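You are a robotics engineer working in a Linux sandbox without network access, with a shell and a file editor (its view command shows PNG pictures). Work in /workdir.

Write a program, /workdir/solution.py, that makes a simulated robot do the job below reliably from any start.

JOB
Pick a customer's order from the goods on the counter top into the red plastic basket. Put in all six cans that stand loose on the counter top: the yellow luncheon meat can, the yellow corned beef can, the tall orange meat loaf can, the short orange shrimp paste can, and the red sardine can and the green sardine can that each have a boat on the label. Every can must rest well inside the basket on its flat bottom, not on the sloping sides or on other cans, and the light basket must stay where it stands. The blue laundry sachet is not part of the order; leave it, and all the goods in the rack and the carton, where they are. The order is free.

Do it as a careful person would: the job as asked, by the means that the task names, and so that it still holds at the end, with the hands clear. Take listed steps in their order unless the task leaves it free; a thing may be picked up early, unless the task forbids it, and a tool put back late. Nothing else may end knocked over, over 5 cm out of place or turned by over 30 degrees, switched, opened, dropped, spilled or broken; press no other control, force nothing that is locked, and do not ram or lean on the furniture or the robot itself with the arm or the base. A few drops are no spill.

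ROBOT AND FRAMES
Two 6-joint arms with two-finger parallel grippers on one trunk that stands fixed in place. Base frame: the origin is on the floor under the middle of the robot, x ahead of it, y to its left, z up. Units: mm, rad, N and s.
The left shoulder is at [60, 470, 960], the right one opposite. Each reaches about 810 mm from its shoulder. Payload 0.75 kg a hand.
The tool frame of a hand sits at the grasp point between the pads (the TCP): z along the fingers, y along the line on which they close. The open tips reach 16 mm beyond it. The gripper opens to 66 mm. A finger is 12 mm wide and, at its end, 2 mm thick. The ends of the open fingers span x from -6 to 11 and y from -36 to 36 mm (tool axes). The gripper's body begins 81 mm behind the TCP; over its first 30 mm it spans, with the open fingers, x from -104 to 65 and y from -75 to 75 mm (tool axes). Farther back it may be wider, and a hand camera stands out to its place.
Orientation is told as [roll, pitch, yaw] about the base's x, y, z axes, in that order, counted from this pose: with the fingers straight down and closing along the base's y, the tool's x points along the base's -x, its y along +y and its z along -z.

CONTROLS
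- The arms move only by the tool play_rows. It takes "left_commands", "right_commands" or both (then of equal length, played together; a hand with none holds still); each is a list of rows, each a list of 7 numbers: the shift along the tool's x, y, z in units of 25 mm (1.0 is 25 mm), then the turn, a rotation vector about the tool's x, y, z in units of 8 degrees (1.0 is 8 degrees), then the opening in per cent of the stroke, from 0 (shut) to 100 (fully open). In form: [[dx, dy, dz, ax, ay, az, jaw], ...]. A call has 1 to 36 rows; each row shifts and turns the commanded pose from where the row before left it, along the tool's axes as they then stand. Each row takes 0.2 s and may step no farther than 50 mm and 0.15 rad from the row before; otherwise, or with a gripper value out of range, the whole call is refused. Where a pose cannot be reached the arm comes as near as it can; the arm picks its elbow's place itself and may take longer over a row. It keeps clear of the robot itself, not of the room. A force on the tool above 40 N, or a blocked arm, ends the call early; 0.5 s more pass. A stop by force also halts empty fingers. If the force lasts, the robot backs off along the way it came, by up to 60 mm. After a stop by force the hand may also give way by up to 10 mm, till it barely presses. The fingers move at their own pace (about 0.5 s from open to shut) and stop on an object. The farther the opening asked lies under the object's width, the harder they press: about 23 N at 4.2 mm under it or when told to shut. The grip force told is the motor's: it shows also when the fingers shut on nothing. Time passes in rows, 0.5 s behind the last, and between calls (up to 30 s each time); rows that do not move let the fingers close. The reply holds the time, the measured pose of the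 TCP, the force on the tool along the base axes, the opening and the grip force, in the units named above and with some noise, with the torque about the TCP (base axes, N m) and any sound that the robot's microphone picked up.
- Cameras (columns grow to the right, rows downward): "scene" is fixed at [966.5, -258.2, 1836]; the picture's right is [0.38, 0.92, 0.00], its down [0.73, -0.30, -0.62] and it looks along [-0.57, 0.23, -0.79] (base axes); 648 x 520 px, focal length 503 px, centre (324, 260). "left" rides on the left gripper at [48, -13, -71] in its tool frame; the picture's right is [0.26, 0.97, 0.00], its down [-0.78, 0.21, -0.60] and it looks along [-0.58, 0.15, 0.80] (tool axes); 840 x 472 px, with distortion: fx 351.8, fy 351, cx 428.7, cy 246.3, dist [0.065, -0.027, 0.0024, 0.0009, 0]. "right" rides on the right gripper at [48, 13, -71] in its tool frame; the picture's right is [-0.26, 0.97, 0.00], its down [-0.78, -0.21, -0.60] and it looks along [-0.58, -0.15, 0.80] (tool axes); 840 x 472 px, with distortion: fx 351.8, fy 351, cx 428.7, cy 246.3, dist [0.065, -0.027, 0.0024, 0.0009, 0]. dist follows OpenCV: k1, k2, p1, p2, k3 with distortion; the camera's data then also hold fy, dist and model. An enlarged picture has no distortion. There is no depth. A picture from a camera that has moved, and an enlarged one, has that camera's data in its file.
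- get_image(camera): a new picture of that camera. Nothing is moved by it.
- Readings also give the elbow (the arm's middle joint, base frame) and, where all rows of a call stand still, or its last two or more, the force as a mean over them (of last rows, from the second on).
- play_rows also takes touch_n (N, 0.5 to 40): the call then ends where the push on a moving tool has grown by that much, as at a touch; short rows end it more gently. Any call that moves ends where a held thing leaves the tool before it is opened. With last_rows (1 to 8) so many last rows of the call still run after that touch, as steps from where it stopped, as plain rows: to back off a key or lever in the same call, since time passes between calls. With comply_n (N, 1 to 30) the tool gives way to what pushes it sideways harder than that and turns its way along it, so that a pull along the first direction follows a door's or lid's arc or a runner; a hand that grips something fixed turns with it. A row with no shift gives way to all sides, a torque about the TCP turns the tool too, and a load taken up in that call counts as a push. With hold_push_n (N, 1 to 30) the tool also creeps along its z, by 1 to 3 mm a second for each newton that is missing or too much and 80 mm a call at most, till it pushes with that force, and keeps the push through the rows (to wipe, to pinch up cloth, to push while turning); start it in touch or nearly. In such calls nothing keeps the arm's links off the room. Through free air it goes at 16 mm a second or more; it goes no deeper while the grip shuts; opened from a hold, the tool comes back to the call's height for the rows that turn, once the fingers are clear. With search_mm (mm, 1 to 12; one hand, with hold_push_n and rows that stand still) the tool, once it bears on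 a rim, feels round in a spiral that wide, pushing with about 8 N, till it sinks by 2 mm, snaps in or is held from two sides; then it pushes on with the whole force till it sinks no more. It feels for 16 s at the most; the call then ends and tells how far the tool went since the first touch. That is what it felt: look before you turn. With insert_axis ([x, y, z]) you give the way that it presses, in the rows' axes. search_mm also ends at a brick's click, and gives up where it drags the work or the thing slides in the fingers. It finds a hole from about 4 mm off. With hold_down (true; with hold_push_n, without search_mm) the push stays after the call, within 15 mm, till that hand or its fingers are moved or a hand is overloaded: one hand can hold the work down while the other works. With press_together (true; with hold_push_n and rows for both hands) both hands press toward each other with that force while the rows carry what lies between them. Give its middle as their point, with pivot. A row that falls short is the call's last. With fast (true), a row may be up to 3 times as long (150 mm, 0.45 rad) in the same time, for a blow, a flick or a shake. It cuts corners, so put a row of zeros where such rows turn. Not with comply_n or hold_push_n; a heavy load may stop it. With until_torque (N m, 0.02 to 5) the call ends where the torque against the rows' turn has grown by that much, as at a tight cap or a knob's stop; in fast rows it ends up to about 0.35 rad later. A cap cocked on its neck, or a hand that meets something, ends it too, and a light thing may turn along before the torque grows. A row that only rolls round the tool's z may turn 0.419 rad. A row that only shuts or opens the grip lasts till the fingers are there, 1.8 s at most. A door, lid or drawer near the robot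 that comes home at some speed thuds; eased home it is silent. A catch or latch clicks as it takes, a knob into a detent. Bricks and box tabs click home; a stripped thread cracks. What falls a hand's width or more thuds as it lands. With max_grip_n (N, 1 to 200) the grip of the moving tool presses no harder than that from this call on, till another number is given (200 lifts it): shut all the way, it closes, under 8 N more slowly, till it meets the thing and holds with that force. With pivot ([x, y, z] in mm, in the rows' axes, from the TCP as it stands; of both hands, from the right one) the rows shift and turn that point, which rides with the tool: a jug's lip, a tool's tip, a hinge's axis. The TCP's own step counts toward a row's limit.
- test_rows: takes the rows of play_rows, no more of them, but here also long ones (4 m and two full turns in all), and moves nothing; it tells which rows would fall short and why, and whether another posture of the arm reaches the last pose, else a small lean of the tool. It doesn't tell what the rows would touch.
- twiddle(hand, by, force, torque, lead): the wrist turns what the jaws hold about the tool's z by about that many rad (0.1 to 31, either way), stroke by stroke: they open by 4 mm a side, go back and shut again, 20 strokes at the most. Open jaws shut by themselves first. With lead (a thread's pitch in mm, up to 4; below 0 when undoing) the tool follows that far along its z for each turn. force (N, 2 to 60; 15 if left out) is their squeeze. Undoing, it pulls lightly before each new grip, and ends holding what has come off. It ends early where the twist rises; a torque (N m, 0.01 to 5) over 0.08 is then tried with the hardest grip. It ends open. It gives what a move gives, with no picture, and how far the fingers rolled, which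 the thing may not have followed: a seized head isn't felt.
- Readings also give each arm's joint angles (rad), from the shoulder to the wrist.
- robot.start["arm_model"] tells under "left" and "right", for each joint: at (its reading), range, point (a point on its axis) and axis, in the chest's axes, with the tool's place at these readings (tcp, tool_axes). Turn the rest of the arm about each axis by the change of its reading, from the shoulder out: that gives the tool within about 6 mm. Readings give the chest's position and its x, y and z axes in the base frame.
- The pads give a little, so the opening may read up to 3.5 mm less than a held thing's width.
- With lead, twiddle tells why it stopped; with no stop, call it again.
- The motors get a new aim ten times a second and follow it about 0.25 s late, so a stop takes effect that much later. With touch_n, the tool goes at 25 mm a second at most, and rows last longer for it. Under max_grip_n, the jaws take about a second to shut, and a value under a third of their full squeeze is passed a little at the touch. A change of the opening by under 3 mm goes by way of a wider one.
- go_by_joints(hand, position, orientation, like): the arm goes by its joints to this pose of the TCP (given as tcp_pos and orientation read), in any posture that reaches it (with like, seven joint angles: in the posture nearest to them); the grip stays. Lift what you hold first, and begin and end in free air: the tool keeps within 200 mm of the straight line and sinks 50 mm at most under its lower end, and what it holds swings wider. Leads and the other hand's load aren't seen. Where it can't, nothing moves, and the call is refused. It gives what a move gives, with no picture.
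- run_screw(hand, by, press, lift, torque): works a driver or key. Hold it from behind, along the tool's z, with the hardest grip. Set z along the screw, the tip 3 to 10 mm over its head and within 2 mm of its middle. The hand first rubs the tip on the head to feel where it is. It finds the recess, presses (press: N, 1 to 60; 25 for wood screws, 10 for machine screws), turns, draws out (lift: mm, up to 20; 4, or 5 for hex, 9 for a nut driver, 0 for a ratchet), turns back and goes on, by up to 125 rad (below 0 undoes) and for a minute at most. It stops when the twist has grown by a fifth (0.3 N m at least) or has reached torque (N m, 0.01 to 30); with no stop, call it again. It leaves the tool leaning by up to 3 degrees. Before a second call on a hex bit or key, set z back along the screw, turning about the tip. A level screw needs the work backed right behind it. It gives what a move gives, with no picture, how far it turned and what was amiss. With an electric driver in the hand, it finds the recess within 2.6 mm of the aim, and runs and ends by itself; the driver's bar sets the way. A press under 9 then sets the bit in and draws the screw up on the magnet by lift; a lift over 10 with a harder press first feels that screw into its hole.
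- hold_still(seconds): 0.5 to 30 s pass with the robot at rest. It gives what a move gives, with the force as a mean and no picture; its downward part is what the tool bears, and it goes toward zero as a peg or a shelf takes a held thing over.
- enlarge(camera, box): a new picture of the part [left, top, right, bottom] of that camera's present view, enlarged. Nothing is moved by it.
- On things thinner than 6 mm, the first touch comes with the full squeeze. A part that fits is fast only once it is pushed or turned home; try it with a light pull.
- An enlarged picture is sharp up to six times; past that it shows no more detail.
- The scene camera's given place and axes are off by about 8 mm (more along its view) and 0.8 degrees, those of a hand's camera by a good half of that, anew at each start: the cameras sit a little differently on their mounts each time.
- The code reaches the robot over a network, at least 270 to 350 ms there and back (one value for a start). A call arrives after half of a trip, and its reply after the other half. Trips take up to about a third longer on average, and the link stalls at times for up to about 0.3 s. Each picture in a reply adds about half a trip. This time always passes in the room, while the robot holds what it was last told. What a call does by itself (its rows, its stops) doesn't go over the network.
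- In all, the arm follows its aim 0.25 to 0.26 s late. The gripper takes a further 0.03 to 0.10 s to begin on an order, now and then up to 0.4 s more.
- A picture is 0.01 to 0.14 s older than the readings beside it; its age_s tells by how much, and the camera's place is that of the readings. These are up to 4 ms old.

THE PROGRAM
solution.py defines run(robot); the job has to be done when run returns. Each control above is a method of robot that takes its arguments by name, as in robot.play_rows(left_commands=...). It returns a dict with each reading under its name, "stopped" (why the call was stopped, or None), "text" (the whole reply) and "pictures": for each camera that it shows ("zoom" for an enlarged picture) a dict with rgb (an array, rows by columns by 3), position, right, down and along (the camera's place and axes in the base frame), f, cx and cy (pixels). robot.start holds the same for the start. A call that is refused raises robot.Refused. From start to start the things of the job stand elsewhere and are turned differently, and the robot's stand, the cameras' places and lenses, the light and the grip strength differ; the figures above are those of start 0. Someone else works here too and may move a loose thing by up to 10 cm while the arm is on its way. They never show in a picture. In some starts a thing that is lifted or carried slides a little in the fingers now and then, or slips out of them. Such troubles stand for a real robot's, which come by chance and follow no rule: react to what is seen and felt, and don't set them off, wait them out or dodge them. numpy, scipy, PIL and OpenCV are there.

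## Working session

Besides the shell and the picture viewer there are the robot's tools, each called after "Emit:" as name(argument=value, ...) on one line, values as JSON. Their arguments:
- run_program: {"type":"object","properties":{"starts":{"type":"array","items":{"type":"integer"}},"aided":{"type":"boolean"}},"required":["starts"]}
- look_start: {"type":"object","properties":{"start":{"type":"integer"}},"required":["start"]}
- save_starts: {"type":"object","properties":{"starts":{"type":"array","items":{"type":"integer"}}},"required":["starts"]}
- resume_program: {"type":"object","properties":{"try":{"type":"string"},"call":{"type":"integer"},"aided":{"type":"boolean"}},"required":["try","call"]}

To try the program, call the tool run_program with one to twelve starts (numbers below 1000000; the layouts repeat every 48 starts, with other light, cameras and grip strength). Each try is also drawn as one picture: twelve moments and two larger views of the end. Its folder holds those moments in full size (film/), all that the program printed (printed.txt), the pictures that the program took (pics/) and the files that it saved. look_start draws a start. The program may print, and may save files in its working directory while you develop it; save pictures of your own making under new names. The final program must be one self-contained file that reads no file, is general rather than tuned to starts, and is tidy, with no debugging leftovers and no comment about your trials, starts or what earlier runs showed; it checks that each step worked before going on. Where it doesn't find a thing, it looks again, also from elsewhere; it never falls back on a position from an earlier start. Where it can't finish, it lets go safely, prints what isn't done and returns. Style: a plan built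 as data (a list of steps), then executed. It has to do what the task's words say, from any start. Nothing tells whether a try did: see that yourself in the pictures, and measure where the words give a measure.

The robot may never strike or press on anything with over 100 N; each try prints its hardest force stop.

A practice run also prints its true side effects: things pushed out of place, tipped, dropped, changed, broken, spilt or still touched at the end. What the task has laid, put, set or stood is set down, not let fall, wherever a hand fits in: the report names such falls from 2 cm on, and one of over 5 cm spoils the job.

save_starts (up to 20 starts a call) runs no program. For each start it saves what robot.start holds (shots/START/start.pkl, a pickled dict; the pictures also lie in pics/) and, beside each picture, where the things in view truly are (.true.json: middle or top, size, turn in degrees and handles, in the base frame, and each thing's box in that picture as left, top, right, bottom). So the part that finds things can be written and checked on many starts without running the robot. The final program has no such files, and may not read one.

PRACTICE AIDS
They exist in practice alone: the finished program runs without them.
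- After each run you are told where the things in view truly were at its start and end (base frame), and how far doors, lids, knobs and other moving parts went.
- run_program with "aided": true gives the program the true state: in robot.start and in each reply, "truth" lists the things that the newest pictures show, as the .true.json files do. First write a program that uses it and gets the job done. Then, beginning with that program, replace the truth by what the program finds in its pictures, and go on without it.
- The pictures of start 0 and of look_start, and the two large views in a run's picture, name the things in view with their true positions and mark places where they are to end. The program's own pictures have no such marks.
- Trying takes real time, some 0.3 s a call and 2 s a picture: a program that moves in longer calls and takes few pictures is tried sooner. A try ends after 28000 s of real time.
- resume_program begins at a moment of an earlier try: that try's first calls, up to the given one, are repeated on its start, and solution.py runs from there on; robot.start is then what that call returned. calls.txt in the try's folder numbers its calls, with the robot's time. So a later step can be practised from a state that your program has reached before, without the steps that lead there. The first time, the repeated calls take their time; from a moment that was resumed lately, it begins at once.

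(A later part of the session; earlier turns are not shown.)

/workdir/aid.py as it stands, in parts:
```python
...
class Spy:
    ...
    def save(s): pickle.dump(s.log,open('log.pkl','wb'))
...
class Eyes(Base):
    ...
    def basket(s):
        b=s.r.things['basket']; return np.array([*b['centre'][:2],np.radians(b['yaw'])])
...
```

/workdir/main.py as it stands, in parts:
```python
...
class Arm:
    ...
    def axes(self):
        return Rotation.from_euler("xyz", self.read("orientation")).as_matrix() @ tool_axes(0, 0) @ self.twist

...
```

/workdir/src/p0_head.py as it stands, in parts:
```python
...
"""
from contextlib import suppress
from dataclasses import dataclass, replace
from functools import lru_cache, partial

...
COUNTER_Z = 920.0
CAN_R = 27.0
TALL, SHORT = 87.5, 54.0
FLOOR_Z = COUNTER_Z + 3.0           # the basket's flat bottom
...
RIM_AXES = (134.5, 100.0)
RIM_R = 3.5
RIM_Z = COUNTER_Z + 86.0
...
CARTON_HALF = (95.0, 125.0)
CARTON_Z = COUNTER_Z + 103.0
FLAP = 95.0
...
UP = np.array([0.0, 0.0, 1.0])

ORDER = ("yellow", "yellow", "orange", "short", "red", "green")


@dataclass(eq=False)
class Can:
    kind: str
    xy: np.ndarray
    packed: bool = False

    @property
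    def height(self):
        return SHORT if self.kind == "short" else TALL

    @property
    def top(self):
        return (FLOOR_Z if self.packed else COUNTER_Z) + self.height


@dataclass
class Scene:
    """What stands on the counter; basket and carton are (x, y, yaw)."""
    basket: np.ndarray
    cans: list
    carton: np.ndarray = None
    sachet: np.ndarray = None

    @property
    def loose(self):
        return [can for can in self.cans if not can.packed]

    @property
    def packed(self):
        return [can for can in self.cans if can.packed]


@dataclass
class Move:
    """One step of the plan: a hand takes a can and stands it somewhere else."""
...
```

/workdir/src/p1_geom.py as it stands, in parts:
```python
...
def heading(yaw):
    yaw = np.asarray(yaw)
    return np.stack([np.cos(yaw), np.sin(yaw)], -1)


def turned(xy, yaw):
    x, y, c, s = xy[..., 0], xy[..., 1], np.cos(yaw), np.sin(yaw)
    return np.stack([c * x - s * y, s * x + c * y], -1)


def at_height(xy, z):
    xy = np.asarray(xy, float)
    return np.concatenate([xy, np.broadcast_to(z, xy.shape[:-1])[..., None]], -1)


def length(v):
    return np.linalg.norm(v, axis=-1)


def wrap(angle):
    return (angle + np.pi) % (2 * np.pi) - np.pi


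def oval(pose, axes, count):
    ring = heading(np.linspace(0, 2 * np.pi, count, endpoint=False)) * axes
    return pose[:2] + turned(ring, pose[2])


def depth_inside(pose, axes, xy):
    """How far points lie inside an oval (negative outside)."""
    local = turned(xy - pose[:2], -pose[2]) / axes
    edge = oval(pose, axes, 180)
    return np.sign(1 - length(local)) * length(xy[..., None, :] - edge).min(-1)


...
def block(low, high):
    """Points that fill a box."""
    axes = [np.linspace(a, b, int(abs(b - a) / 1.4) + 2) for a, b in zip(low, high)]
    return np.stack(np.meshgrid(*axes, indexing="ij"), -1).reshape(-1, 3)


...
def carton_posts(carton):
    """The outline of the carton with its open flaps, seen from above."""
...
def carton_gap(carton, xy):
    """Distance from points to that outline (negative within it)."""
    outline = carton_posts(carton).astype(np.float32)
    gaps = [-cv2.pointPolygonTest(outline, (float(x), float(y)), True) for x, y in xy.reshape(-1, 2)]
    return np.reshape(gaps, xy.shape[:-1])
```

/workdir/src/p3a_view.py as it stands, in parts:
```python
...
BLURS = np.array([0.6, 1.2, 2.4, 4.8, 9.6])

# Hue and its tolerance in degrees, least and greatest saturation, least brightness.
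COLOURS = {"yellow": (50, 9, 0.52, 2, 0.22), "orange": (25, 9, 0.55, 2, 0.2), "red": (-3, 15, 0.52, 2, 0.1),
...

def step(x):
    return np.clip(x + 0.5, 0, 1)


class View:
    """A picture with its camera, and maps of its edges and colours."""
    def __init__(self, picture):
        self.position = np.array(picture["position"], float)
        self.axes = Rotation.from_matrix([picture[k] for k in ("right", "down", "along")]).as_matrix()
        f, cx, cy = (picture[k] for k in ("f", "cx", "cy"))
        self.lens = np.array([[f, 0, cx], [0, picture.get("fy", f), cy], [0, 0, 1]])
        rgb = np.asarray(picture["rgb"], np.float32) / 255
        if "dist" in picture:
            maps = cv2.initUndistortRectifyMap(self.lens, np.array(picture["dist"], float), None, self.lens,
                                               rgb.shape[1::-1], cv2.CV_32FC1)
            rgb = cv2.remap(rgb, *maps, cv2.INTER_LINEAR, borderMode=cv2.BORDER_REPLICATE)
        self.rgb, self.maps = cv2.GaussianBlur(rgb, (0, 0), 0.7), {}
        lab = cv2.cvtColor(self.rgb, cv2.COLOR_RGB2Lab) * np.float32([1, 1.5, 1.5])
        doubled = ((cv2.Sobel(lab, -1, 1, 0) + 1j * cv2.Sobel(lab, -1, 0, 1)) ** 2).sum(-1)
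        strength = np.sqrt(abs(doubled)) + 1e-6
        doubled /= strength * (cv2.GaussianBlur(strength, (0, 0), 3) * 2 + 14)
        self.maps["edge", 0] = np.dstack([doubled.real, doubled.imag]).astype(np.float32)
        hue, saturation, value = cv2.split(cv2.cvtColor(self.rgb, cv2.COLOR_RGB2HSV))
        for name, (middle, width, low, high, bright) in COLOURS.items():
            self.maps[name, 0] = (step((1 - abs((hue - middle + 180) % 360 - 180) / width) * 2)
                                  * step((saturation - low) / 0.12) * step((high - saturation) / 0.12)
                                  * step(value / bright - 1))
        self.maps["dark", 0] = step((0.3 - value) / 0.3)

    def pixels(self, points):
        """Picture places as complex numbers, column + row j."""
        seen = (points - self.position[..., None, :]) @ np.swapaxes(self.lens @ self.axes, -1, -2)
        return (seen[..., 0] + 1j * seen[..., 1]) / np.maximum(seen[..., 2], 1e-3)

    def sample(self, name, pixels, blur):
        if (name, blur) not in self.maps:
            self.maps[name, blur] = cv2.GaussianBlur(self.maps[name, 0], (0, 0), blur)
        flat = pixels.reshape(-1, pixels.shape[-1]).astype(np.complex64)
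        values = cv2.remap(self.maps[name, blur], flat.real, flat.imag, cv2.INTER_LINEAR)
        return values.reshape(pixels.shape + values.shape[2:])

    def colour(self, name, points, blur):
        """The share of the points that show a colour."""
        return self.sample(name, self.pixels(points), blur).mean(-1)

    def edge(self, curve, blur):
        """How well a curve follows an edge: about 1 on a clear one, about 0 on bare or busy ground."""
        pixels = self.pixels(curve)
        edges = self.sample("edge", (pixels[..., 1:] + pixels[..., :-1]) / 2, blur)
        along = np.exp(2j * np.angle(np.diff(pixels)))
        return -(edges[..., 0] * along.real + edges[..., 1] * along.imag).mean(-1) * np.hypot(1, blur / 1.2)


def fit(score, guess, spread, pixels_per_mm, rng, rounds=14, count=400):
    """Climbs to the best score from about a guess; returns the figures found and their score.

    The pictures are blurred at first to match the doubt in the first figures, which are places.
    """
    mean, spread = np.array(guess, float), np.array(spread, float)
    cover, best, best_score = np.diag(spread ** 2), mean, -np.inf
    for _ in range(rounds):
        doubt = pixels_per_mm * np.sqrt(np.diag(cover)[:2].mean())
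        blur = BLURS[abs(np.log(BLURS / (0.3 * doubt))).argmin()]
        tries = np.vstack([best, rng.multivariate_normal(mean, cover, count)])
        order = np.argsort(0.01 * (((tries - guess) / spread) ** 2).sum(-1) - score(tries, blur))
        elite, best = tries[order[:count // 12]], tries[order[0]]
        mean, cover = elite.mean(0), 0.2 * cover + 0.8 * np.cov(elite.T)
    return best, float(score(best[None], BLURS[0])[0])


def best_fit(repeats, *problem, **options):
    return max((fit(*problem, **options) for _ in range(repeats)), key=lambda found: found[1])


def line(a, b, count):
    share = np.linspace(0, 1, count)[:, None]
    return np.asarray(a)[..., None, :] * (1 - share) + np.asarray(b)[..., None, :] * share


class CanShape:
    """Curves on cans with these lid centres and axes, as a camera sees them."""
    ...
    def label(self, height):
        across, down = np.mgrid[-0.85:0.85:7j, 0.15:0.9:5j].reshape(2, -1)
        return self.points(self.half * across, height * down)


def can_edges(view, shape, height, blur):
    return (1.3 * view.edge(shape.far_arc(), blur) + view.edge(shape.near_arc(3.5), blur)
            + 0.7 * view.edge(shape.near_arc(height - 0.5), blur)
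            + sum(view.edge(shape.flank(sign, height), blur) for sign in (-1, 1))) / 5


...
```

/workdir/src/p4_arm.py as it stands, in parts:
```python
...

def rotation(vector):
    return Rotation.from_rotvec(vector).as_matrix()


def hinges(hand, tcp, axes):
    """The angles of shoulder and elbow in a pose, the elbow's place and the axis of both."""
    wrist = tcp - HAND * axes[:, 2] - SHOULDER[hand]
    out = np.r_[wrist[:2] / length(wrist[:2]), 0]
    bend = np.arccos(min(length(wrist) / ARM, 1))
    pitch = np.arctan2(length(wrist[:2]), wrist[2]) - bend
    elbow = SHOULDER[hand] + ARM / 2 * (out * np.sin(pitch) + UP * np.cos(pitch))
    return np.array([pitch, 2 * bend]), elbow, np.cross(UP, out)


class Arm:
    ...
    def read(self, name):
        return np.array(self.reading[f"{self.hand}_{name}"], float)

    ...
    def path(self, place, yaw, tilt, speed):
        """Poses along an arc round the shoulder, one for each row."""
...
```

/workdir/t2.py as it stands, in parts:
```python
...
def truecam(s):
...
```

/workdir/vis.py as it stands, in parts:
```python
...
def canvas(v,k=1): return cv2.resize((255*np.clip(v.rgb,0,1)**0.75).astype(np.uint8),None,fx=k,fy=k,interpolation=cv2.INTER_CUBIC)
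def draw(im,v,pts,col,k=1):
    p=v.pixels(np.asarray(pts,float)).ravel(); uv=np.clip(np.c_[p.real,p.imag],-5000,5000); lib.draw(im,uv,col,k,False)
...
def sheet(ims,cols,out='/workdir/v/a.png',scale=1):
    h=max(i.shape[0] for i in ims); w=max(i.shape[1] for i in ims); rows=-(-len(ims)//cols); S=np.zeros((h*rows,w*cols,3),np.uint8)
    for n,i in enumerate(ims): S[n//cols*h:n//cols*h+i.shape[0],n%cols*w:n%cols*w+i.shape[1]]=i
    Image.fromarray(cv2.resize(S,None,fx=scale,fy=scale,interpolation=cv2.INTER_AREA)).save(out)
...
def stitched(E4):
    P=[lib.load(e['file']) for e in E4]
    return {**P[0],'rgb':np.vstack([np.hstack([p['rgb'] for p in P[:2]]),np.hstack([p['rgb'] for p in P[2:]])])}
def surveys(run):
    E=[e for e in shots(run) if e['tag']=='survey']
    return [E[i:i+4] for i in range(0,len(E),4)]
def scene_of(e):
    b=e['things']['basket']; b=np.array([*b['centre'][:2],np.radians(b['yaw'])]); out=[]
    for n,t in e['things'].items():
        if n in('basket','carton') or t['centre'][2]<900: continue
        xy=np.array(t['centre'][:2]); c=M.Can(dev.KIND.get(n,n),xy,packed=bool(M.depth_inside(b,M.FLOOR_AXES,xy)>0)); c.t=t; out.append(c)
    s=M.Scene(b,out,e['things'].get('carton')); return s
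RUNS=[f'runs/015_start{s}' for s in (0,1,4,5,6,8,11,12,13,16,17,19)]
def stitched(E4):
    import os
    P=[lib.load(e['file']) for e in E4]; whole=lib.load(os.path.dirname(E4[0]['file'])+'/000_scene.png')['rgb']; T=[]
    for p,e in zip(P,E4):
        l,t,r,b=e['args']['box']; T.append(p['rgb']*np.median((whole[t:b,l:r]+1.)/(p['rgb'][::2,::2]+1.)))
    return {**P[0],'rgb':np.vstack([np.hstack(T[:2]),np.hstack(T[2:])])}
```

View /workdir/v/a.png

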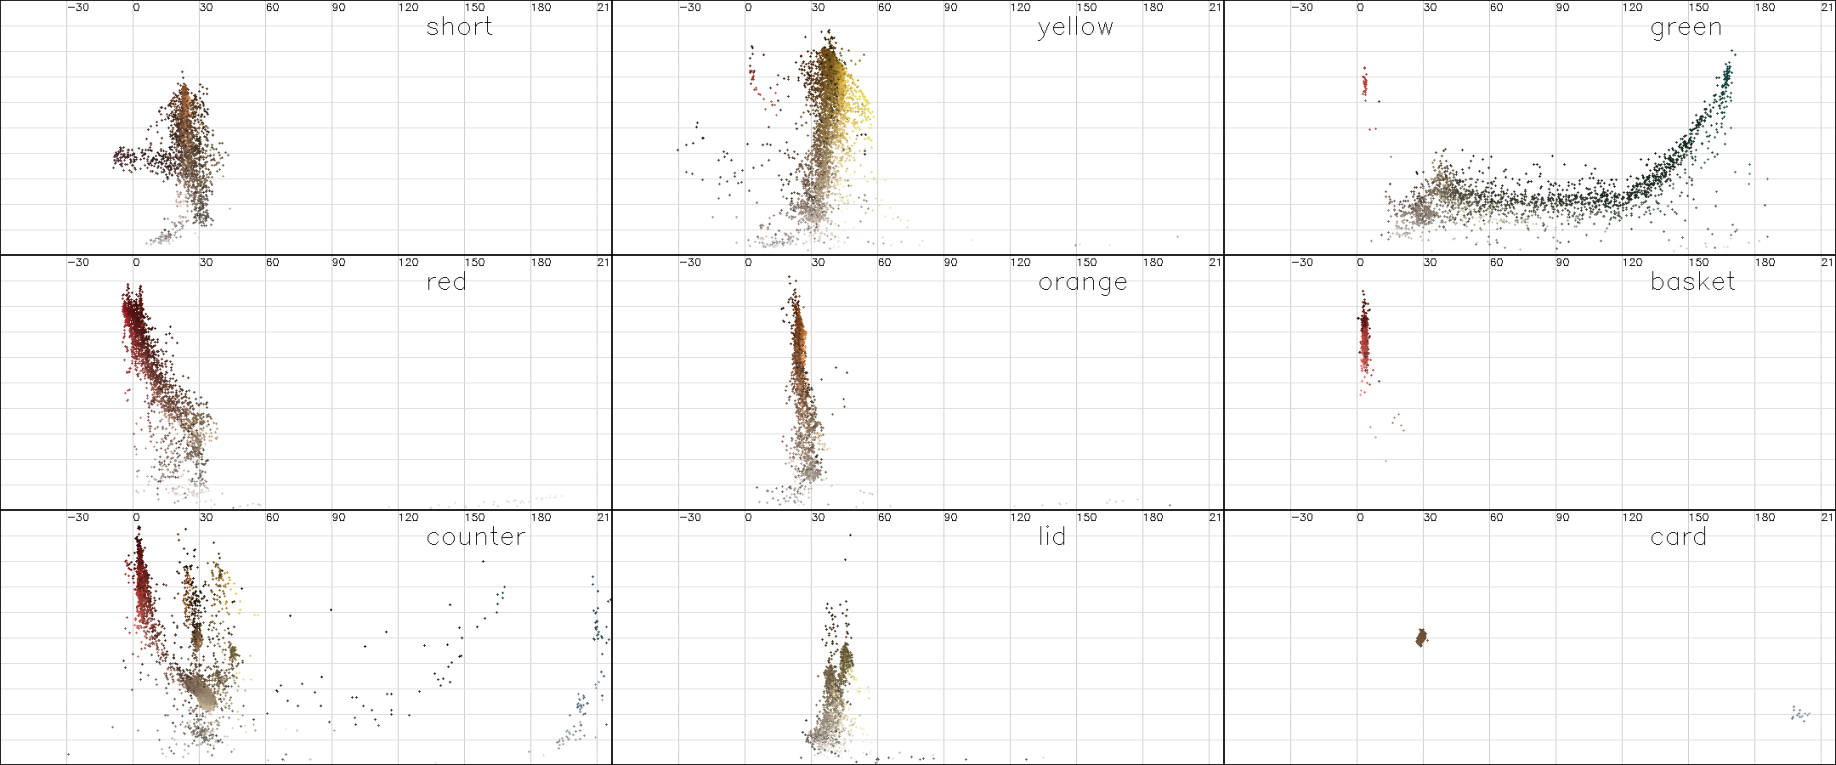

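```bash
cd /workdir && python3 - <<'E'
s=open('src/p0_head.py').read()
s=s.replace("from contextlib import suppress\n","from contextlib import suppress\nfrom copy import copy\n")
a=s.index('ORDER = ('); b=s.index('@dataclass\nclass Scene')
s=s[:a]+'''ORDER = ("yellow", "yellow", "orange", "short", "red", "green")


@dataclass(eq=False)
class Can:
    """A can on the counter or in the basket; if it lies, `lying` is the heading from foot to lid."""
    kind: str
    xy: np.ndarray
    packed: bool = False
    lying: float = None

    @property
    def height(self):
        return SHORT if self.kind == "short" else TALL

    @property
    def ground(self):
        return FLOOR_Z if self.packed else COUNTER_Z

    @property
    def top(self):
        return self.ground + (self.height if self.lying is None else 2 * CAN_R)

    @property
    def middle(self):
        return at_height(self.xy, (self.ground + self.top) / 2)

    @property
    def axis(self):
        return UP if self.lying is None else at_height(heading(self.lying), 0)

    @property
    def lid(self):
        return self.middle + self.axis * self.height / 2


'''+s[b:]
open('src/p0_head.py','w').write(s)

s=open('src/p3a_view.py').read()
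a=s.index('# Hue and its'); b=s.index('def step')
s=s[:a]+'''COUNTER_RGB = (0.62, 0.55, 0.46)
COUNTER_SAMPLES = np.mgrid[400:700:15, -450:600:15, COUNTER_Z:COUNTER_Z + 1].reshape(3, -1).T

# Least and greatest hue in degrees, least and greatest saturation, least brightness.
COLOURS = {"yellow": (33, 60, 0.56, 2, 0.25), "orange": (15, 28.5, 0.52, 2, 0.25), "red": (-15, 12, 0.48, 2, 0.1),
           "green": (85, 185, 0.16, 2, 0.04), "card": (24, 34, 0.42, 0.6, 0.15), "blue": (195, 235, 0.5, 2, 0.1)}


'''+s[b:]
s=s.replace('''        self.rgb, self.maps = cv2.GaussianBlur(rgb, (0, 0), 0.7), {}
''','''        self.maps = {("rgb", 0): cv2.GaussianBlur(rgb, (0, 0), 0.7)}
        self.rgb = self.balanced()
''')
a=s.index('        for name, (middle'); b=s.index('    def pixels')
s=s[:a]+'''        hue = (hue + 60) % 360 - 60
        for name, (first, last, low, high, bright) in COLOURS.items():
            self.maps[name, 0] = (step(np.minimum(hue - first, last - hue) / 3) * step(value / bright - 1)
                                  * step(np.minimum(saturation - low, high - saturation) / 0.1))
        self.maps["dark", 0] = step((0.3 - value) / 0.3)

    def balanced(self):
        """The picture with the camera's colour cast taken out, judged by the bare counter."""
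        rgb = self.sample("rgb", self.pixels(COUNTER_SAMPLES), 0)
        bare = rgb[(rgb.min(1) > 0.55 * rgb.max(1)) & (rgb.max(1) > 0.35) & (rgb[:, 0] > rgb[:, 2])]
        gain = COUNTER_RGB / np.median(bare, 0) if len(bare) > 40 else 1
        return self.maps["rgb", 0] * np.float32(gain)

    def nudged(self, change, pivot):
        """The view from cameras that are shifted (mm) and turned about a pivot (degrees)."""
        view, turn = copy(self), rotation(np.radians(change[..., 3:]))
        view.position = pivot + change[..., :3] + turn @ (self.position - pivot)
        view.axes = self.axes @ np.swapaxes(turn, -1, -2)
        return view

    def scale(self, point):
        """Pixels to the millimetre at a point."""
        return self.lens[0, 0] / length(point - self.position)

'''+s[b:]
s=s.replace('''        doubt = pixels_per_mm * np.sqrt(np.diag(cover)[:2].mean())
        blur = BLURS[abs(np.log(BLURS / (0.3 * doubt))).argmin()]
''','''        blur = blur_for(pixels_per_mm * np.sqrt(np.diag(cover)[:2].mean()))
''')
s=s.replace('''def fit(score''','''def blur_for(doubt):
    return BLURS[abs(np.log(BLURS / (0.3 * doubt))).argmin()]


def fit(score''')
s=s.replace('''def can_edges(''','''def peaks(score, guesses, spread, pixels_per_mm, rng, count):
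    """Climbs from the best few of many guesses, taking only one from each neighbourhood."""
    blur = blur_for(2 * spread[0] * pixels_per_mm)
    values = np.concatenate([score(part, blur) for part in np.array_split(guesses, len(guesses) // 4000 + 1)])
    found = []
    while len(found) < count and values.max() > -np.inf:
        guess = guesses[values.argmax()]
        found.append(fit(score, guess, spread, pixels_per_mm, rng, rounds=8, count=150))
        values[length(guesses[:, :2] - guess[:2]) < 4 * spread[0]] = -np.inf
    return sorted(found, key=lambda peak: -peak[1])


def can_edges(''')
open('src/p3a_view.py','w').write(s)

s=open('src/p4_arm.py').read()
s=s.replace('''def rotation(vector):
    return Rotation.from_rotvec(vector).as_matrix()


''','')
open('src/p4_arm.py','w').write(s)
s=open('src/p1_geom.py').read()
s=s.replace('''def oval(pose, axes, count):
    ring = heading(np.linspace(0, 2 * np.pi, count, endpoint=False)) * axes
    return pose[:2] + turned(ring, pose[2])
''','''def rotation(vector):
    return Rotation.from_rotvec(vector).as_matrix()


def grid(*ranges):
    """All combinations of some ranges, one to a row."""
    return np.stack(np.meshgrid(*ranges, indexing="ij"), -1).reshape(-1, len(ranges)).astype(float)


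def oval(pose, axes, count):
    ring = heading(np.linspace(0, 2 * np.pi, count, endpoint=False)) * axes
    return pose[..., None, :2] + turned(ring, pose[..., 2:])
''')
s=s.replace('''    axes = [np.linspace(a, b, int(abs(b - a) / 1.4) + 2) for a, b in zip(low, high)]
    return np.stack(np.meshgrid(*axes, indexing="ij"), -1).reshape(-1, 3)
''','''    return grid(*(np.linspace(a, b, int(abs(b - a) / 1.4) + 2) for a, b in zip(low, high)))
''')
open('src/p1_geom.py','w').write(s)
E
mv src/p3b_eyes.py src/p3c_eyes.py
cat > src/p3b_find.py <<'E'
# ---------------------------------------------------------------- finding things

SEARCH_X, SEARCH_Y = (230, 740), (-560, 760)


def counter_grid(spacing, *more):
    return grid(np.arange(*SEARCH_X, spacing), np.arange(*SEARCH_Y, spacing), *more)


def basket_score(view, pose, blur):
    """How well a basket's outline parts red from the rest."""
    def ring(grown, z):
        return at_height(oval(pose, np.add(RIM_AXES, grown), 60), z)

    middle = RIM_Z - RIM_R
    rim, foot = ring(0, middle), ring(-8, COUNTER_Z + 2)
    outward = np.cross(np.roll(rim, -1, -2) - np.roll(rim, 1, -2), rim - foot)
    shows_foot = ((view.position[..., None, :] - rim) * outward).sum(-1, keepdims=True) > 0
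    outside = np.where(shows_foot, ring(-2, COUNTER_Z - 3), ring(RIM_R + 3, middle))
    inside = np.where(shows_foot, ring(-12, COUNTER_Z + 5), rim)
    return (view.colour("red", inside, blur) - view.colour("red", outside, blur) + view.colour("red", rim, blur)
            + view.edge(ring(RIM_R - 0.5, middle + 1), blur) + view.edge(ring(0.5 - RIM_R, middle + 1), blur))


def find_basket(view, rng):
    guesses = counter_grid(16, np.arange(0, np.pi, np.pi / 8))
    guesses = guesses[view.colour("red", at_height(oval(guesses, RIM_AXES, 12), RIM_Z), BLURS[2]) > 0.4]
    if not len(guesses):
        return None
    score, scale = partial(basket_score, view), view.scale(np.r_[guesses[0, :2], RIM_Z])
    pose, _ = peaks(score, guesses, (10, 10, 0.2), scale, rng, 2)[0]
    pose, value = best_fit(2, score, pose, (2, 2, 0.04), scale, rng)
    return pose, value


def carton_score(view, xy, blur):
    """How well a carton's flaps fit the brown in a view."""
    (x, y), total = CARTON_HALF, 0
    flaps = [[(-x, s * y, 100), (x, s * y, 100), (x, s * (y + FLAP), 92), (-x, s * (y + FLAP), 92)] for s in (-1, 1)]
    flaps.append([(-x, -y, 100), (-x, y, 100), (-x - 36, y, 14), (-x - 36, -y, 14)])
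    for corners, weight in zip(np.array(flaps, float), (1.5, 0.5, 0.5)):
        origin = at_height(xy, COUNTER_Z)[:, None]
        for k in range(4):
            side = origin + line(corners[k - 1], corners[k], 15)
            inward = corners[(k + 1) % 4] - corners[k]
            inward *= 5 / length(inward)
            total += weight / 4 * (view.edge(side, blur) + view.colour("card", side + inward, blur)
                                   - view.colour("card", side - inward, blur))
            total += weight / 8 * view.colour("card", side + 5 * inward, blur)
    return total


def find_carton(views, rng):
    def score(xy, blur):
        return sum(carton_score(view, xy, blur) for view in views)

    guesses = grid(np.arange(600, 900, 8), np.arange(150, 700, 8))
    xy, value = peaks(score, guesses, (6, 6), views[0].scale(np.array([700, 300, CARTON_Z])), rng, 3)[0]
    return np.r_[xy, 0], value


def find_sachet(view):
    spots = grid(np.arange(450, 800, 5), np.arange(-350, 500, 5))
    blue = view.colour("blue", at_height(oval(at_height(spots, 0), 18, 8), COUNTER_Z + 5), BLURS[2])
    return spots[blue > 0.8 * blue.max()].mean(0) if blue.max() > 0.4 else None


def label_colour(kind):
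    return "orange" if kind == "short" else kind


def can_score(view, can, blur):
    shape = CanShape(view, can.lid, can.axis)
    share = view.colour(label_colour(can.kind), shape.label(can.height), blur)
    return can_edges(view, shape, can.height, blur) + 0.5 * np.minimum(share, 0.4)


def sightings(view, kind, spots, lying, rng):
    """The likeliest cans of a kind at some spots, standing or lying, each with its score."""
    def posed(figures):
        return Can(kind, figures[..., :2], lying=figures[..., 2] if lying else None)

    tinted = view.colour(label_colour(kind), Can(kind, spots, lying=0.0 if lying else None).middle[:, None], BLURS[3])
    guesses, spread = spots[tinted > 0.03], (4, 4)
    if lying:
        turns = np.arange(0, 2 * np.pi, np.pi / 10)
        guesses, spread = np.c_[np.repeat(guesses, len(turns), 0), np.tile(turns, len(guesses))], (4, 4, 0.2)
    if not len(guesses):
        return []
    found = peaks(lambda figures, blur: can_score(view, posed(figures), blur), guesses, spread,
                  view.scale(np.array([450, 50, RIM_Z])), rng, 5)
    return [(posed(figures), value) for figures, value in found]


E
sh build.sh; cat > t/surv.py <<'E'
import sys,time; sys.path.insert(0,'/workdir')
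from vis import *
ims=[]
for run in RUNS[int(sys.argv[1])::2]:
    S=surveys(run)[0]; t0=time.time(); v=M.View(stitched(S)); T=scene_of(S[-1]); t1=time.time()
    b,bs=M.find_basket(v,rng); off=b[:2]-T.basket[:2]; t2=time.time(); c,cs=M.find_carton([v],rng); t3=time.time(); sa=M.find_sachet(v)
    print(run[5:],'basket',off,'%.1f'%np.degrees(M.wrap(2*(b[2]-T.basket[2]))/2),'%.2f'%bs,'carton',c[:2]-off-(T.carton[:2] if T.carton is not None else 0),'%.2f'%cs,'sachet',sa)
    spots=M.counter_grid(5); spots=spots[(M.depth_inside(b,M.RIM_AXES,spots)<-12)&(M.carton_gap(c,spots)>-40)]
    for k in ('yellow','orange','short','red','green'):
        out=[]
        for can,val in M.sightings(v,k,spots,False,rng):
            n=min(T.cans,key=lambda t:M.length(t.xy+off-can.xy)); d=can.xy-off-n.xy
            out.append('%.2f'%val+(' OK(%.0f,%.0f)'%tuple(d) if M.length(d)<18 and n.kind==k else ' %s@%.0f'%(n.kind,M.length(d)) if M.length(d)<50 else ' (%d,%d)'%tuple(can.xy)))
        print('    %-6s'%k,' | '.join(out[:4]))
    im=canvas(v); draw(im,v,M.at_height(M.oval(b,M.RIM_AXES,60),1003),(0,255,0)); draw(im,v,M.at_height(M.carton_posts(c),1012),(0,255,0)); ims.append(im)
print('t',t1-t0,t2-t1,t3-t2,time.time()-t3)
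sheet(ims,3,scale=.5,out=f'/workdir/v/s{sys.argv[1]}.png')
E
python3 t/surv.py 0 > v/o0 2>&1 & python3 t/surv.py 1 > v/o1 2>&1; wait; cat v/o0 v/o1
```

```text
015_start0 basket [-13.9  -4.6] 1.7 3.23 carton [808.4 405. ] 2.48 sachet [768.   -7.1]
    yellow 0.78 OK(-2,-3) | 0.77 OK(-3,-2) | 0.76 OK(-1,-2) | 0.73 OK(-3,-0)
    orange 0.84 OK(4,0) | 0.71 OK(8,0) | 0.70 red@3 | 0.57 yellow@3
    short  0.82 orange@19 | 0.62 orange@4 | 0.59 red@10 | 0.54 yellow@20
    red    0.87 OK(-2,-2) | 0.86 OK(-2,-2) | 0.61 (363,-22) | 0.57 OK(4,-13)
    green  0.86 OK(3,-0) | 0.40 (722,500) | 0.37 OK(17,-1) | 0.33 (715,487)
015_start4 basket [-1.3 22.5] -0.0 3.15 carton [763.7 396.9] 1.73 sachet [727.4 -25.4]
    yellow 0.82 OK(3,-2) | 0.72 OK(3,-2) | 0.30 yellow@31 | 0.28 yellow@46
    orange 0.85 OK(-3,8) | 0.73 OK(-4,5) | 0.62 yellow@3 | 0.51 orange@28
    short  0.79 orange@50 | 0.75 OK(-3,5) | 0.66 orange@6 | 0.65 orange@32
    red    0.85 OK(2,-4) | 0.85 OK(1,-4) | 0.59 OK(4,4) | 0.28 (597,-205)
    green  0.60 OK(-1,5) | 0.44 OK(2,12) | 0.40 green@30 | 0.34 green@18
015_start6 basket [  1.5 -16. ] -0.1 3.11 carton [5.2 5.2] 2.09 sachet None
    yellow 0.80 OK(-2,-4) | 0.80 OK(-3,-3) | 0.78 OK(2,-7) | 0.69 OK(-4,-1)
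    orange 0.84 OK(2,-1) | 0.58 yellow@7 | 0.53 short@18 | 0.30 orange@23
    short  0.75 orange@12 | 0.52 yellow@25 | 0.44 yellow@9 | 0.43 orange@12
    red    0.81 OK(-2,-0) | 0.74 OK(3,-5) | 0.46 OK(-12,12) | 0.38 (407,268)
    green  0.86 OK(1,-3) | 0.86 OK(1,-3) | 0.73 (645,476) | 0.35 green@19
015_start11 basket [ 14.8 -17.8] 7.1 2.51 carton [9.9 0.1] 3.31 sachet [697.9  85.2]
    yellow 0.86 OK(-1,5) | 0.80 OK(-0,3) | 0.68 OK(-1,7) | 0.46 OK(-10,-4)
    orange 0.81 OK(4,-6) | 0.56 OK(-7,4) | 0.55 short@48 | 0.53 orange@44
    short  0.89 OK(6,-6) | 0.67 (416,-263) | 0.59 orange@8 | 0.56 orange@12
    red    0.88 OK(1,1) | 0.55 OK(-3,16) | 0.48 short@48 | 0.40 (380,67)
    green  0.82 OK(4,-3) | 0.58 OK(2,7) | 0.41 green@34 | 0.34 (457,-128)
015_start13 basket [ 1.4 -4.2] -3.1 2.54 carton [9.8 5. ] 2.28 sachet [ 674.1 -101.6]
    yellow 0.89 OK(2,6) | 0.83 OK(2,8) | 0.59 yellow@20 | 0.57 yellow@19
    orange 0.98 OK(2,-5) | 0.97 OK(2,-6) | 0.69 yellow@6 | 0.65 OK(4,13)
    short  0.90 OK(4,-5) | 0.76 orange@8 | 0.71 orange@22 | 0.70 (531,-412)
    red    0.93 OK(2,4) | 0.93 OK(2,4) | 0.69 yellow@6 | 0.53 OK(4,17)
    green  0.96 OK(1,-3) | 0.63 OK(3,7) | 0.52 green@39 | 0.52 green@22
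015_start17 basket [-7.3  6.2] 4.3 3.02 carton [3.  1.7] 1.84 sachet [672.9 -55.5]
    yellow 0.80 OK(-5,-3) | 0.80 OK(-4,-3) | 0.77 OK(-0,-3) | 0.43 OK(-11,6)
    orange 0.80 OK(1,8) | 0.59 OK(7,-2) | 0.57 orange@24 | 0.43 short@40
    short  0.86 orange@32 | 0.78 OK(-1,6) | 0.69 orange@14 | 0.63 orange@6
    red    0.79 OK(-3,-2) | 0.79 OK(-3,-2) | 0.35 short@40 | 0.30 (361,-80)
    green  0.79 OK(4,5) | 0.47 green@18 | 0.41 green@19 | 0.36 OK(-13,-1)
t 0.4762728214263916 0.9957280158996582 0.8196823596954346 1.8766047954559326
015_start1 basket [-1.1 -3.7] -0.0 2.85 carton [ 6.2 -1.6] 2.38 sachet [730.  167.5]
    yellow 0.90 OK(7,-8) | 0.89 OK(6,-7) | 0.76 OK(4,-5) | 0.75 OK(4,-4)
    orange 0.83 OK(-0,-5) | 0.56 OK(7,-15) | 0.50 short@29 | 0.31 short@46
    short  0.77 orange@24 | 0.63 OK(5,-14) | 0.58 orange@4 | 0.49 orange@22
    red    0.92 OK(5,-7) | 0.80 OK(7,-14) | 0.61 OK(2,9) | 0.46 red@47
    green  0.84 OK(1,-6) | 0.79 (702,533) | 0.47 (699,560) | 0.43 green@23
015_start5 basket [ 3.9 -0.4] -0.8 2.85 carton [753.8 399.9] 3.53 sachet [768.1 -62.5]
    yellow 0.83 OK(2,-2) | 0.67 OK(1,-4) | 0.63 OK(2,-12) | 0.52 OK(1,13)
    orange 0.81 OK(-2,-9) | 0.55 yellow@4 | 0.45 short@29 | 0.42 (284,60)
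    short  0.68 orange@8 | 0.62 OK(-2,-15) | 0.55 yellow@31 | 0.46 yellow@13
    red    0.86 OK(2,-5) | 0.86 OK(2,-4) | 0.59 yellow@4 | 0.50 red@23
    green  0.80 OK(-2,-7) | 0.41 green@21 | 0.37 green@22 | 0.27 (705,515)
015_start8 basket [-6.6  4.5] 1.3 2.89 carton [752.  403.7] 3.68 sachet [713.6 -88.6]
    yellow 0.90 OK(-2,1) | 0.83 OK(-1,-1) | 0.72 OK(-2,-11) | 0.70 OK(-1,-9)
    orange 0.83 OK(2,-9) | 0.71 red@0 | 0.63 yellow@2 | 0.54 short@23
    short  0.67 orange@9 | 0.58 yellow@8 | 0.57 OK(1,-14) | 0.53 yellow@32
    red    0.89 OK(-0,-0) | 0.77 OK(0,3) | 0.52 OK(-1,-18) | 0.38 yellow@47
    green  0.78 OK(2,-8) | 0.78 OK(1,-7) | 0.62 (693,500) | 0.27 green@31
015_start12 basket [-8.9  4.3] -10.2 2.52 carton [5.5 9.9] 3.54 sachet [679.  -33.5]
    yellow 0.83 OK(6,8) | 0.83 OK(6,9) | 0.81 OK(2,8) | 0.56 yellow@23
    orange 0.91 OK(6,-1) | 0.91 OK(6,-1) | 0.77 OK(11,-6) | 0.43 short@32
    short  0.70 orange@12 | 0.69 orange@3 | 0.46 orange@25 | 0.32 short@29
    red    0.58 OK(4,5) | 0.35 red@39 | 0.32 (568,115) | 0.29 (556,126)
    green  0.84 OK(8,-1) | 0.73 (645,358) | 0.71 OK(11,-6) | 0.45 (642,390)
015_start16 basket [-7.8 10.6] -0.1 2.93 carton [-0.  12.7] 3.57 sachet [ 706.3 -131.7]
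    yellow 0.78 OK(-3,1) | 0.74 OK(-0,2) | 0.54 OK(2,-11) | 0.50 yellow@30
    orange 0.77 OK(2,-9) | 0.42 (320,126) | 0.41 (329,104) | 0.37 (337,84)
    short  0.53 orange@14 | 0.45 (318,127) | 0.40 (327,109) | 0.40 (307,157)
    red    0.89 OK(-1,5) | 0.88 OK(-1,5) | 0.41 red@27 | 0.37 (510,81)
    green  0.71 (693,520) | 0.60 OK(0,-8) | 0.35 (683,547) | 0.27 (323,309)
015_start19 basket [2.7 5.1] 1.4 2.83 carton [816.2 354.1] 2.00 sachet [737.1  21.4]
    yellow 0.88 OK(-2,4) | 0.87 OK(-2,4) | 0.72 OK(2,5) | 0.72 OK(3,5)
    orange 0.83 OK(2,-9) | 0.83 OK(2,-9) | 0.69 yellow@4 | 0.54 short@22
    short  0.79 OK(6,-7) | 0.77 orange@31 | 0.59 orange@9 | 0.59 orange@14
    red    0.83 OK(2,6) | 0.53 OK(10,-2) | 0.52 (375,-26) | 0.33 (476,183)
    green  1.00 OK(1,-6) | 0.99 OK(1,-6) | 0.91 OK(2,-7) | 0.42 OK(-2,-1)
t 0.38234519958496094 0.9024851322174072 0.6481049060821533 1.636199951171875
```

```bash
cd /workdir && cat > t/crop.py <<'E'
import sys; sys.path.insert(0,'/workdir')
from vis import *
import t2
ims=[];B=[]
for run in RUNS:
    s=int(run.split('start')[1]); S=surveys(run)[0]
    v=M.View(stitched(S)); T=scene_of(S[-1]); b,_=M.find_basket(v,rng)
    if s in(11,12,13,17):
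        im=canvas(v,2); draw(im,v,M.at_height(M.oval(b,np.add(M.RIM_AXES,3),60),1003),(0,255,0),2); draw(im,v,M.at_height(M.oval(b,np.add(M.RIM_AXES,-8),60),922),(0,255,255),2)
        u=v.pixels(np.r_[b[:2],980][None])[0]*2; B.append(cv2.getRectSubPix(im,(720,560),(u.real,u.imag)))
    R,t,_,_=t2.truecam(s); v.axes,v.position=R,t
    c=[c for c in T.cans if c.kind=='short'][0]; u=v.pixels(c.middle[None])[0]
    ims.append(cv2.resize(cv2.getRectSubPix((255*np.clip(v.rgb,0,1)).astype(np.uint8),(90,90),(u.real,u.imag)),(240,240),interpolation=cv2.INTER_CUBIC))
top=np.vstack([np.hstack(ims[:6]),np.hstack(ims[6:])]); Image.fromarray(np.vstack([top,np.hstack(B[:2]),np.hstack(B[2:])])).save('v/a.png')
E
python3 t/crop.py
```

```text
(no output)
```

View /workdir/v/a.png

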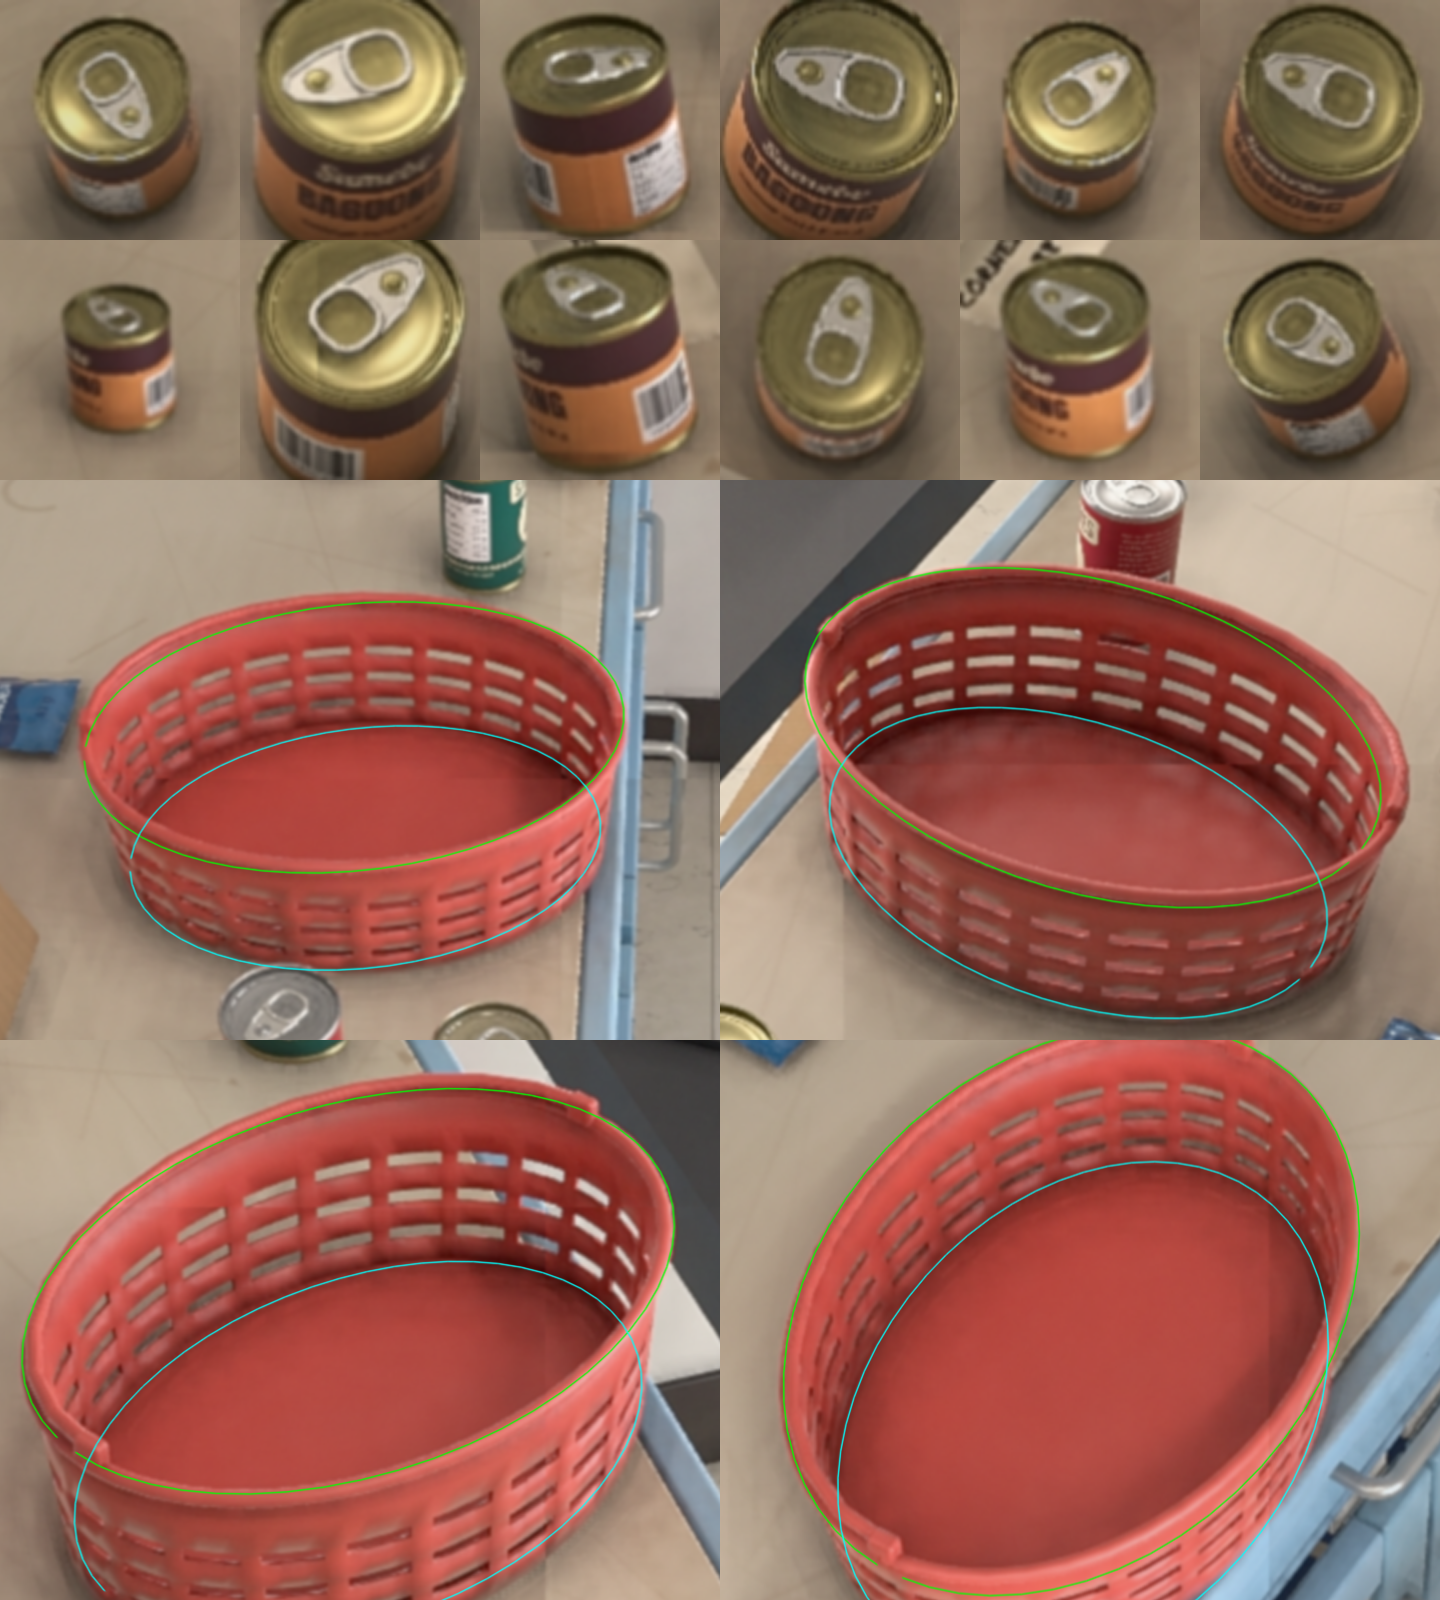

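```bash
cd /workdir && cat > t/bask.py <<'E'
import sys; sys.path.insert(0,'/workdir')
from vis import *
import t2
from scipy.optimize import minimize
def score(view,pose,blur,p,show=False):
    n=60; rings=[M.at_height(M.oval(pose,p[0:2],n),1002.5),M.at_height(M.oval(pose,p[2:4],n),p[4]),M.at_height(M.oval(pose,p[5:7],n),922)]
    rim,handle,foot=(view.pixels(r) for r in rings)
    out=1j*(np.roll(rim,-1,-1)-np.roll(rim,1,-1)); out/=abs(out)
    k=view.lens[0,0]/((rings[0]-view.position[...,None,:])*view.axes[...,None,2,:]).sum(-1)
    off=np.maximum(np.maximum(((handle-rim)/out).real*(np.arange(n)>=n//2),0)+3.5*k,((foot-rim)/out).real)
    o=rim+out*off
    if show: return o
    return (view.sample('red',o-out*(1+blur),blur)-view.sample('red',o+out*(1+blur),blur)).mean(-1)
D=[]
for run in RUNS:
    s=int(run.split('start')[1]); S=surveys(run)[0]
    v=M.View(stitched(S)); T=scene_of(S[-1]); R,t,_,_=t2.truecam(s); v.axes,v.position=R,t
    q,sc=M.best_fit(2,lambda q,b:sum(M.can_edges(w:=v.nudged(q,v.position),M.CanShape(w,c.lid,M.UP),c.height,b) for c in T.cans),np.zeros(6),[4,4,4,.2,.2,.2],1,rng,rounds=25)
    D.append((v.nudged(q,v.position),T.basket))
f=lambda p:-np.mean([score(v,b,1.2,p) for v,b in D])
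p=np.array([134.5,100,134.5,100,1010,127,93]); print(f(p)); r=minimize(f,p,method='Powell',options=dict(xtol=.05,ftol=1e-4)); p=r.x; print(p,r.fun,[round(float(score(v,b,1.2,p)),2) for v,b in D])
ims=[]
for v,b in D:
    q,sc=M.best_fit(2,lambda q,bl:score(v,q,bl,p),b,[3,3,.05],1,rng); print((q-b)*[1,1,57.3],round(sc,2))
    im=canvas(v,2); o=score(v,b,1,p,True); lib.draw(im,np.c_[o.real,o.imag],(0,255,0),2); u=v.pixels(np.r_[b[:2],980][None])[0]*2; ims.append(cv2.getRectSubPix(im,(720,560),(u.real,u.imag)))
sheet([ims[i] for i in (6,7,8,10)],2)
E
python3 t/bask.py
```

```text
-0.48398936
[ 134.3   99.4  132.8   94.7 1010.5  124.2   92.2] -0.6777954 [0.69, 0.65, 0.61, 0.66, 0.74, 0.72, 0.68, 0.59, 0.62, 0.74, 0.68, 0.75]
[ 1.1 -0.4  1.1] 0.78
[ 0.5  0.6 -0.8] 0.67
[ 0.5 -0.8 -0. ] 0.62
[0.4 0.8 0.5] 0.7
[ 1.1 -0.4 -0.1] 0.8
[0.3 0.3 0.4] 0.72
[ 0.2  0.5 -0.5] 0.7
[ 0.8  0.2 -1. ] 0.6
[-0.1 -0.  -0.7] 0.61
[ 0.5 -0.1  1.5] 0.81
[ 0.1 -0.2  0.2] 0.68
[ 0.9 -0.  -1.2] 0.81
```

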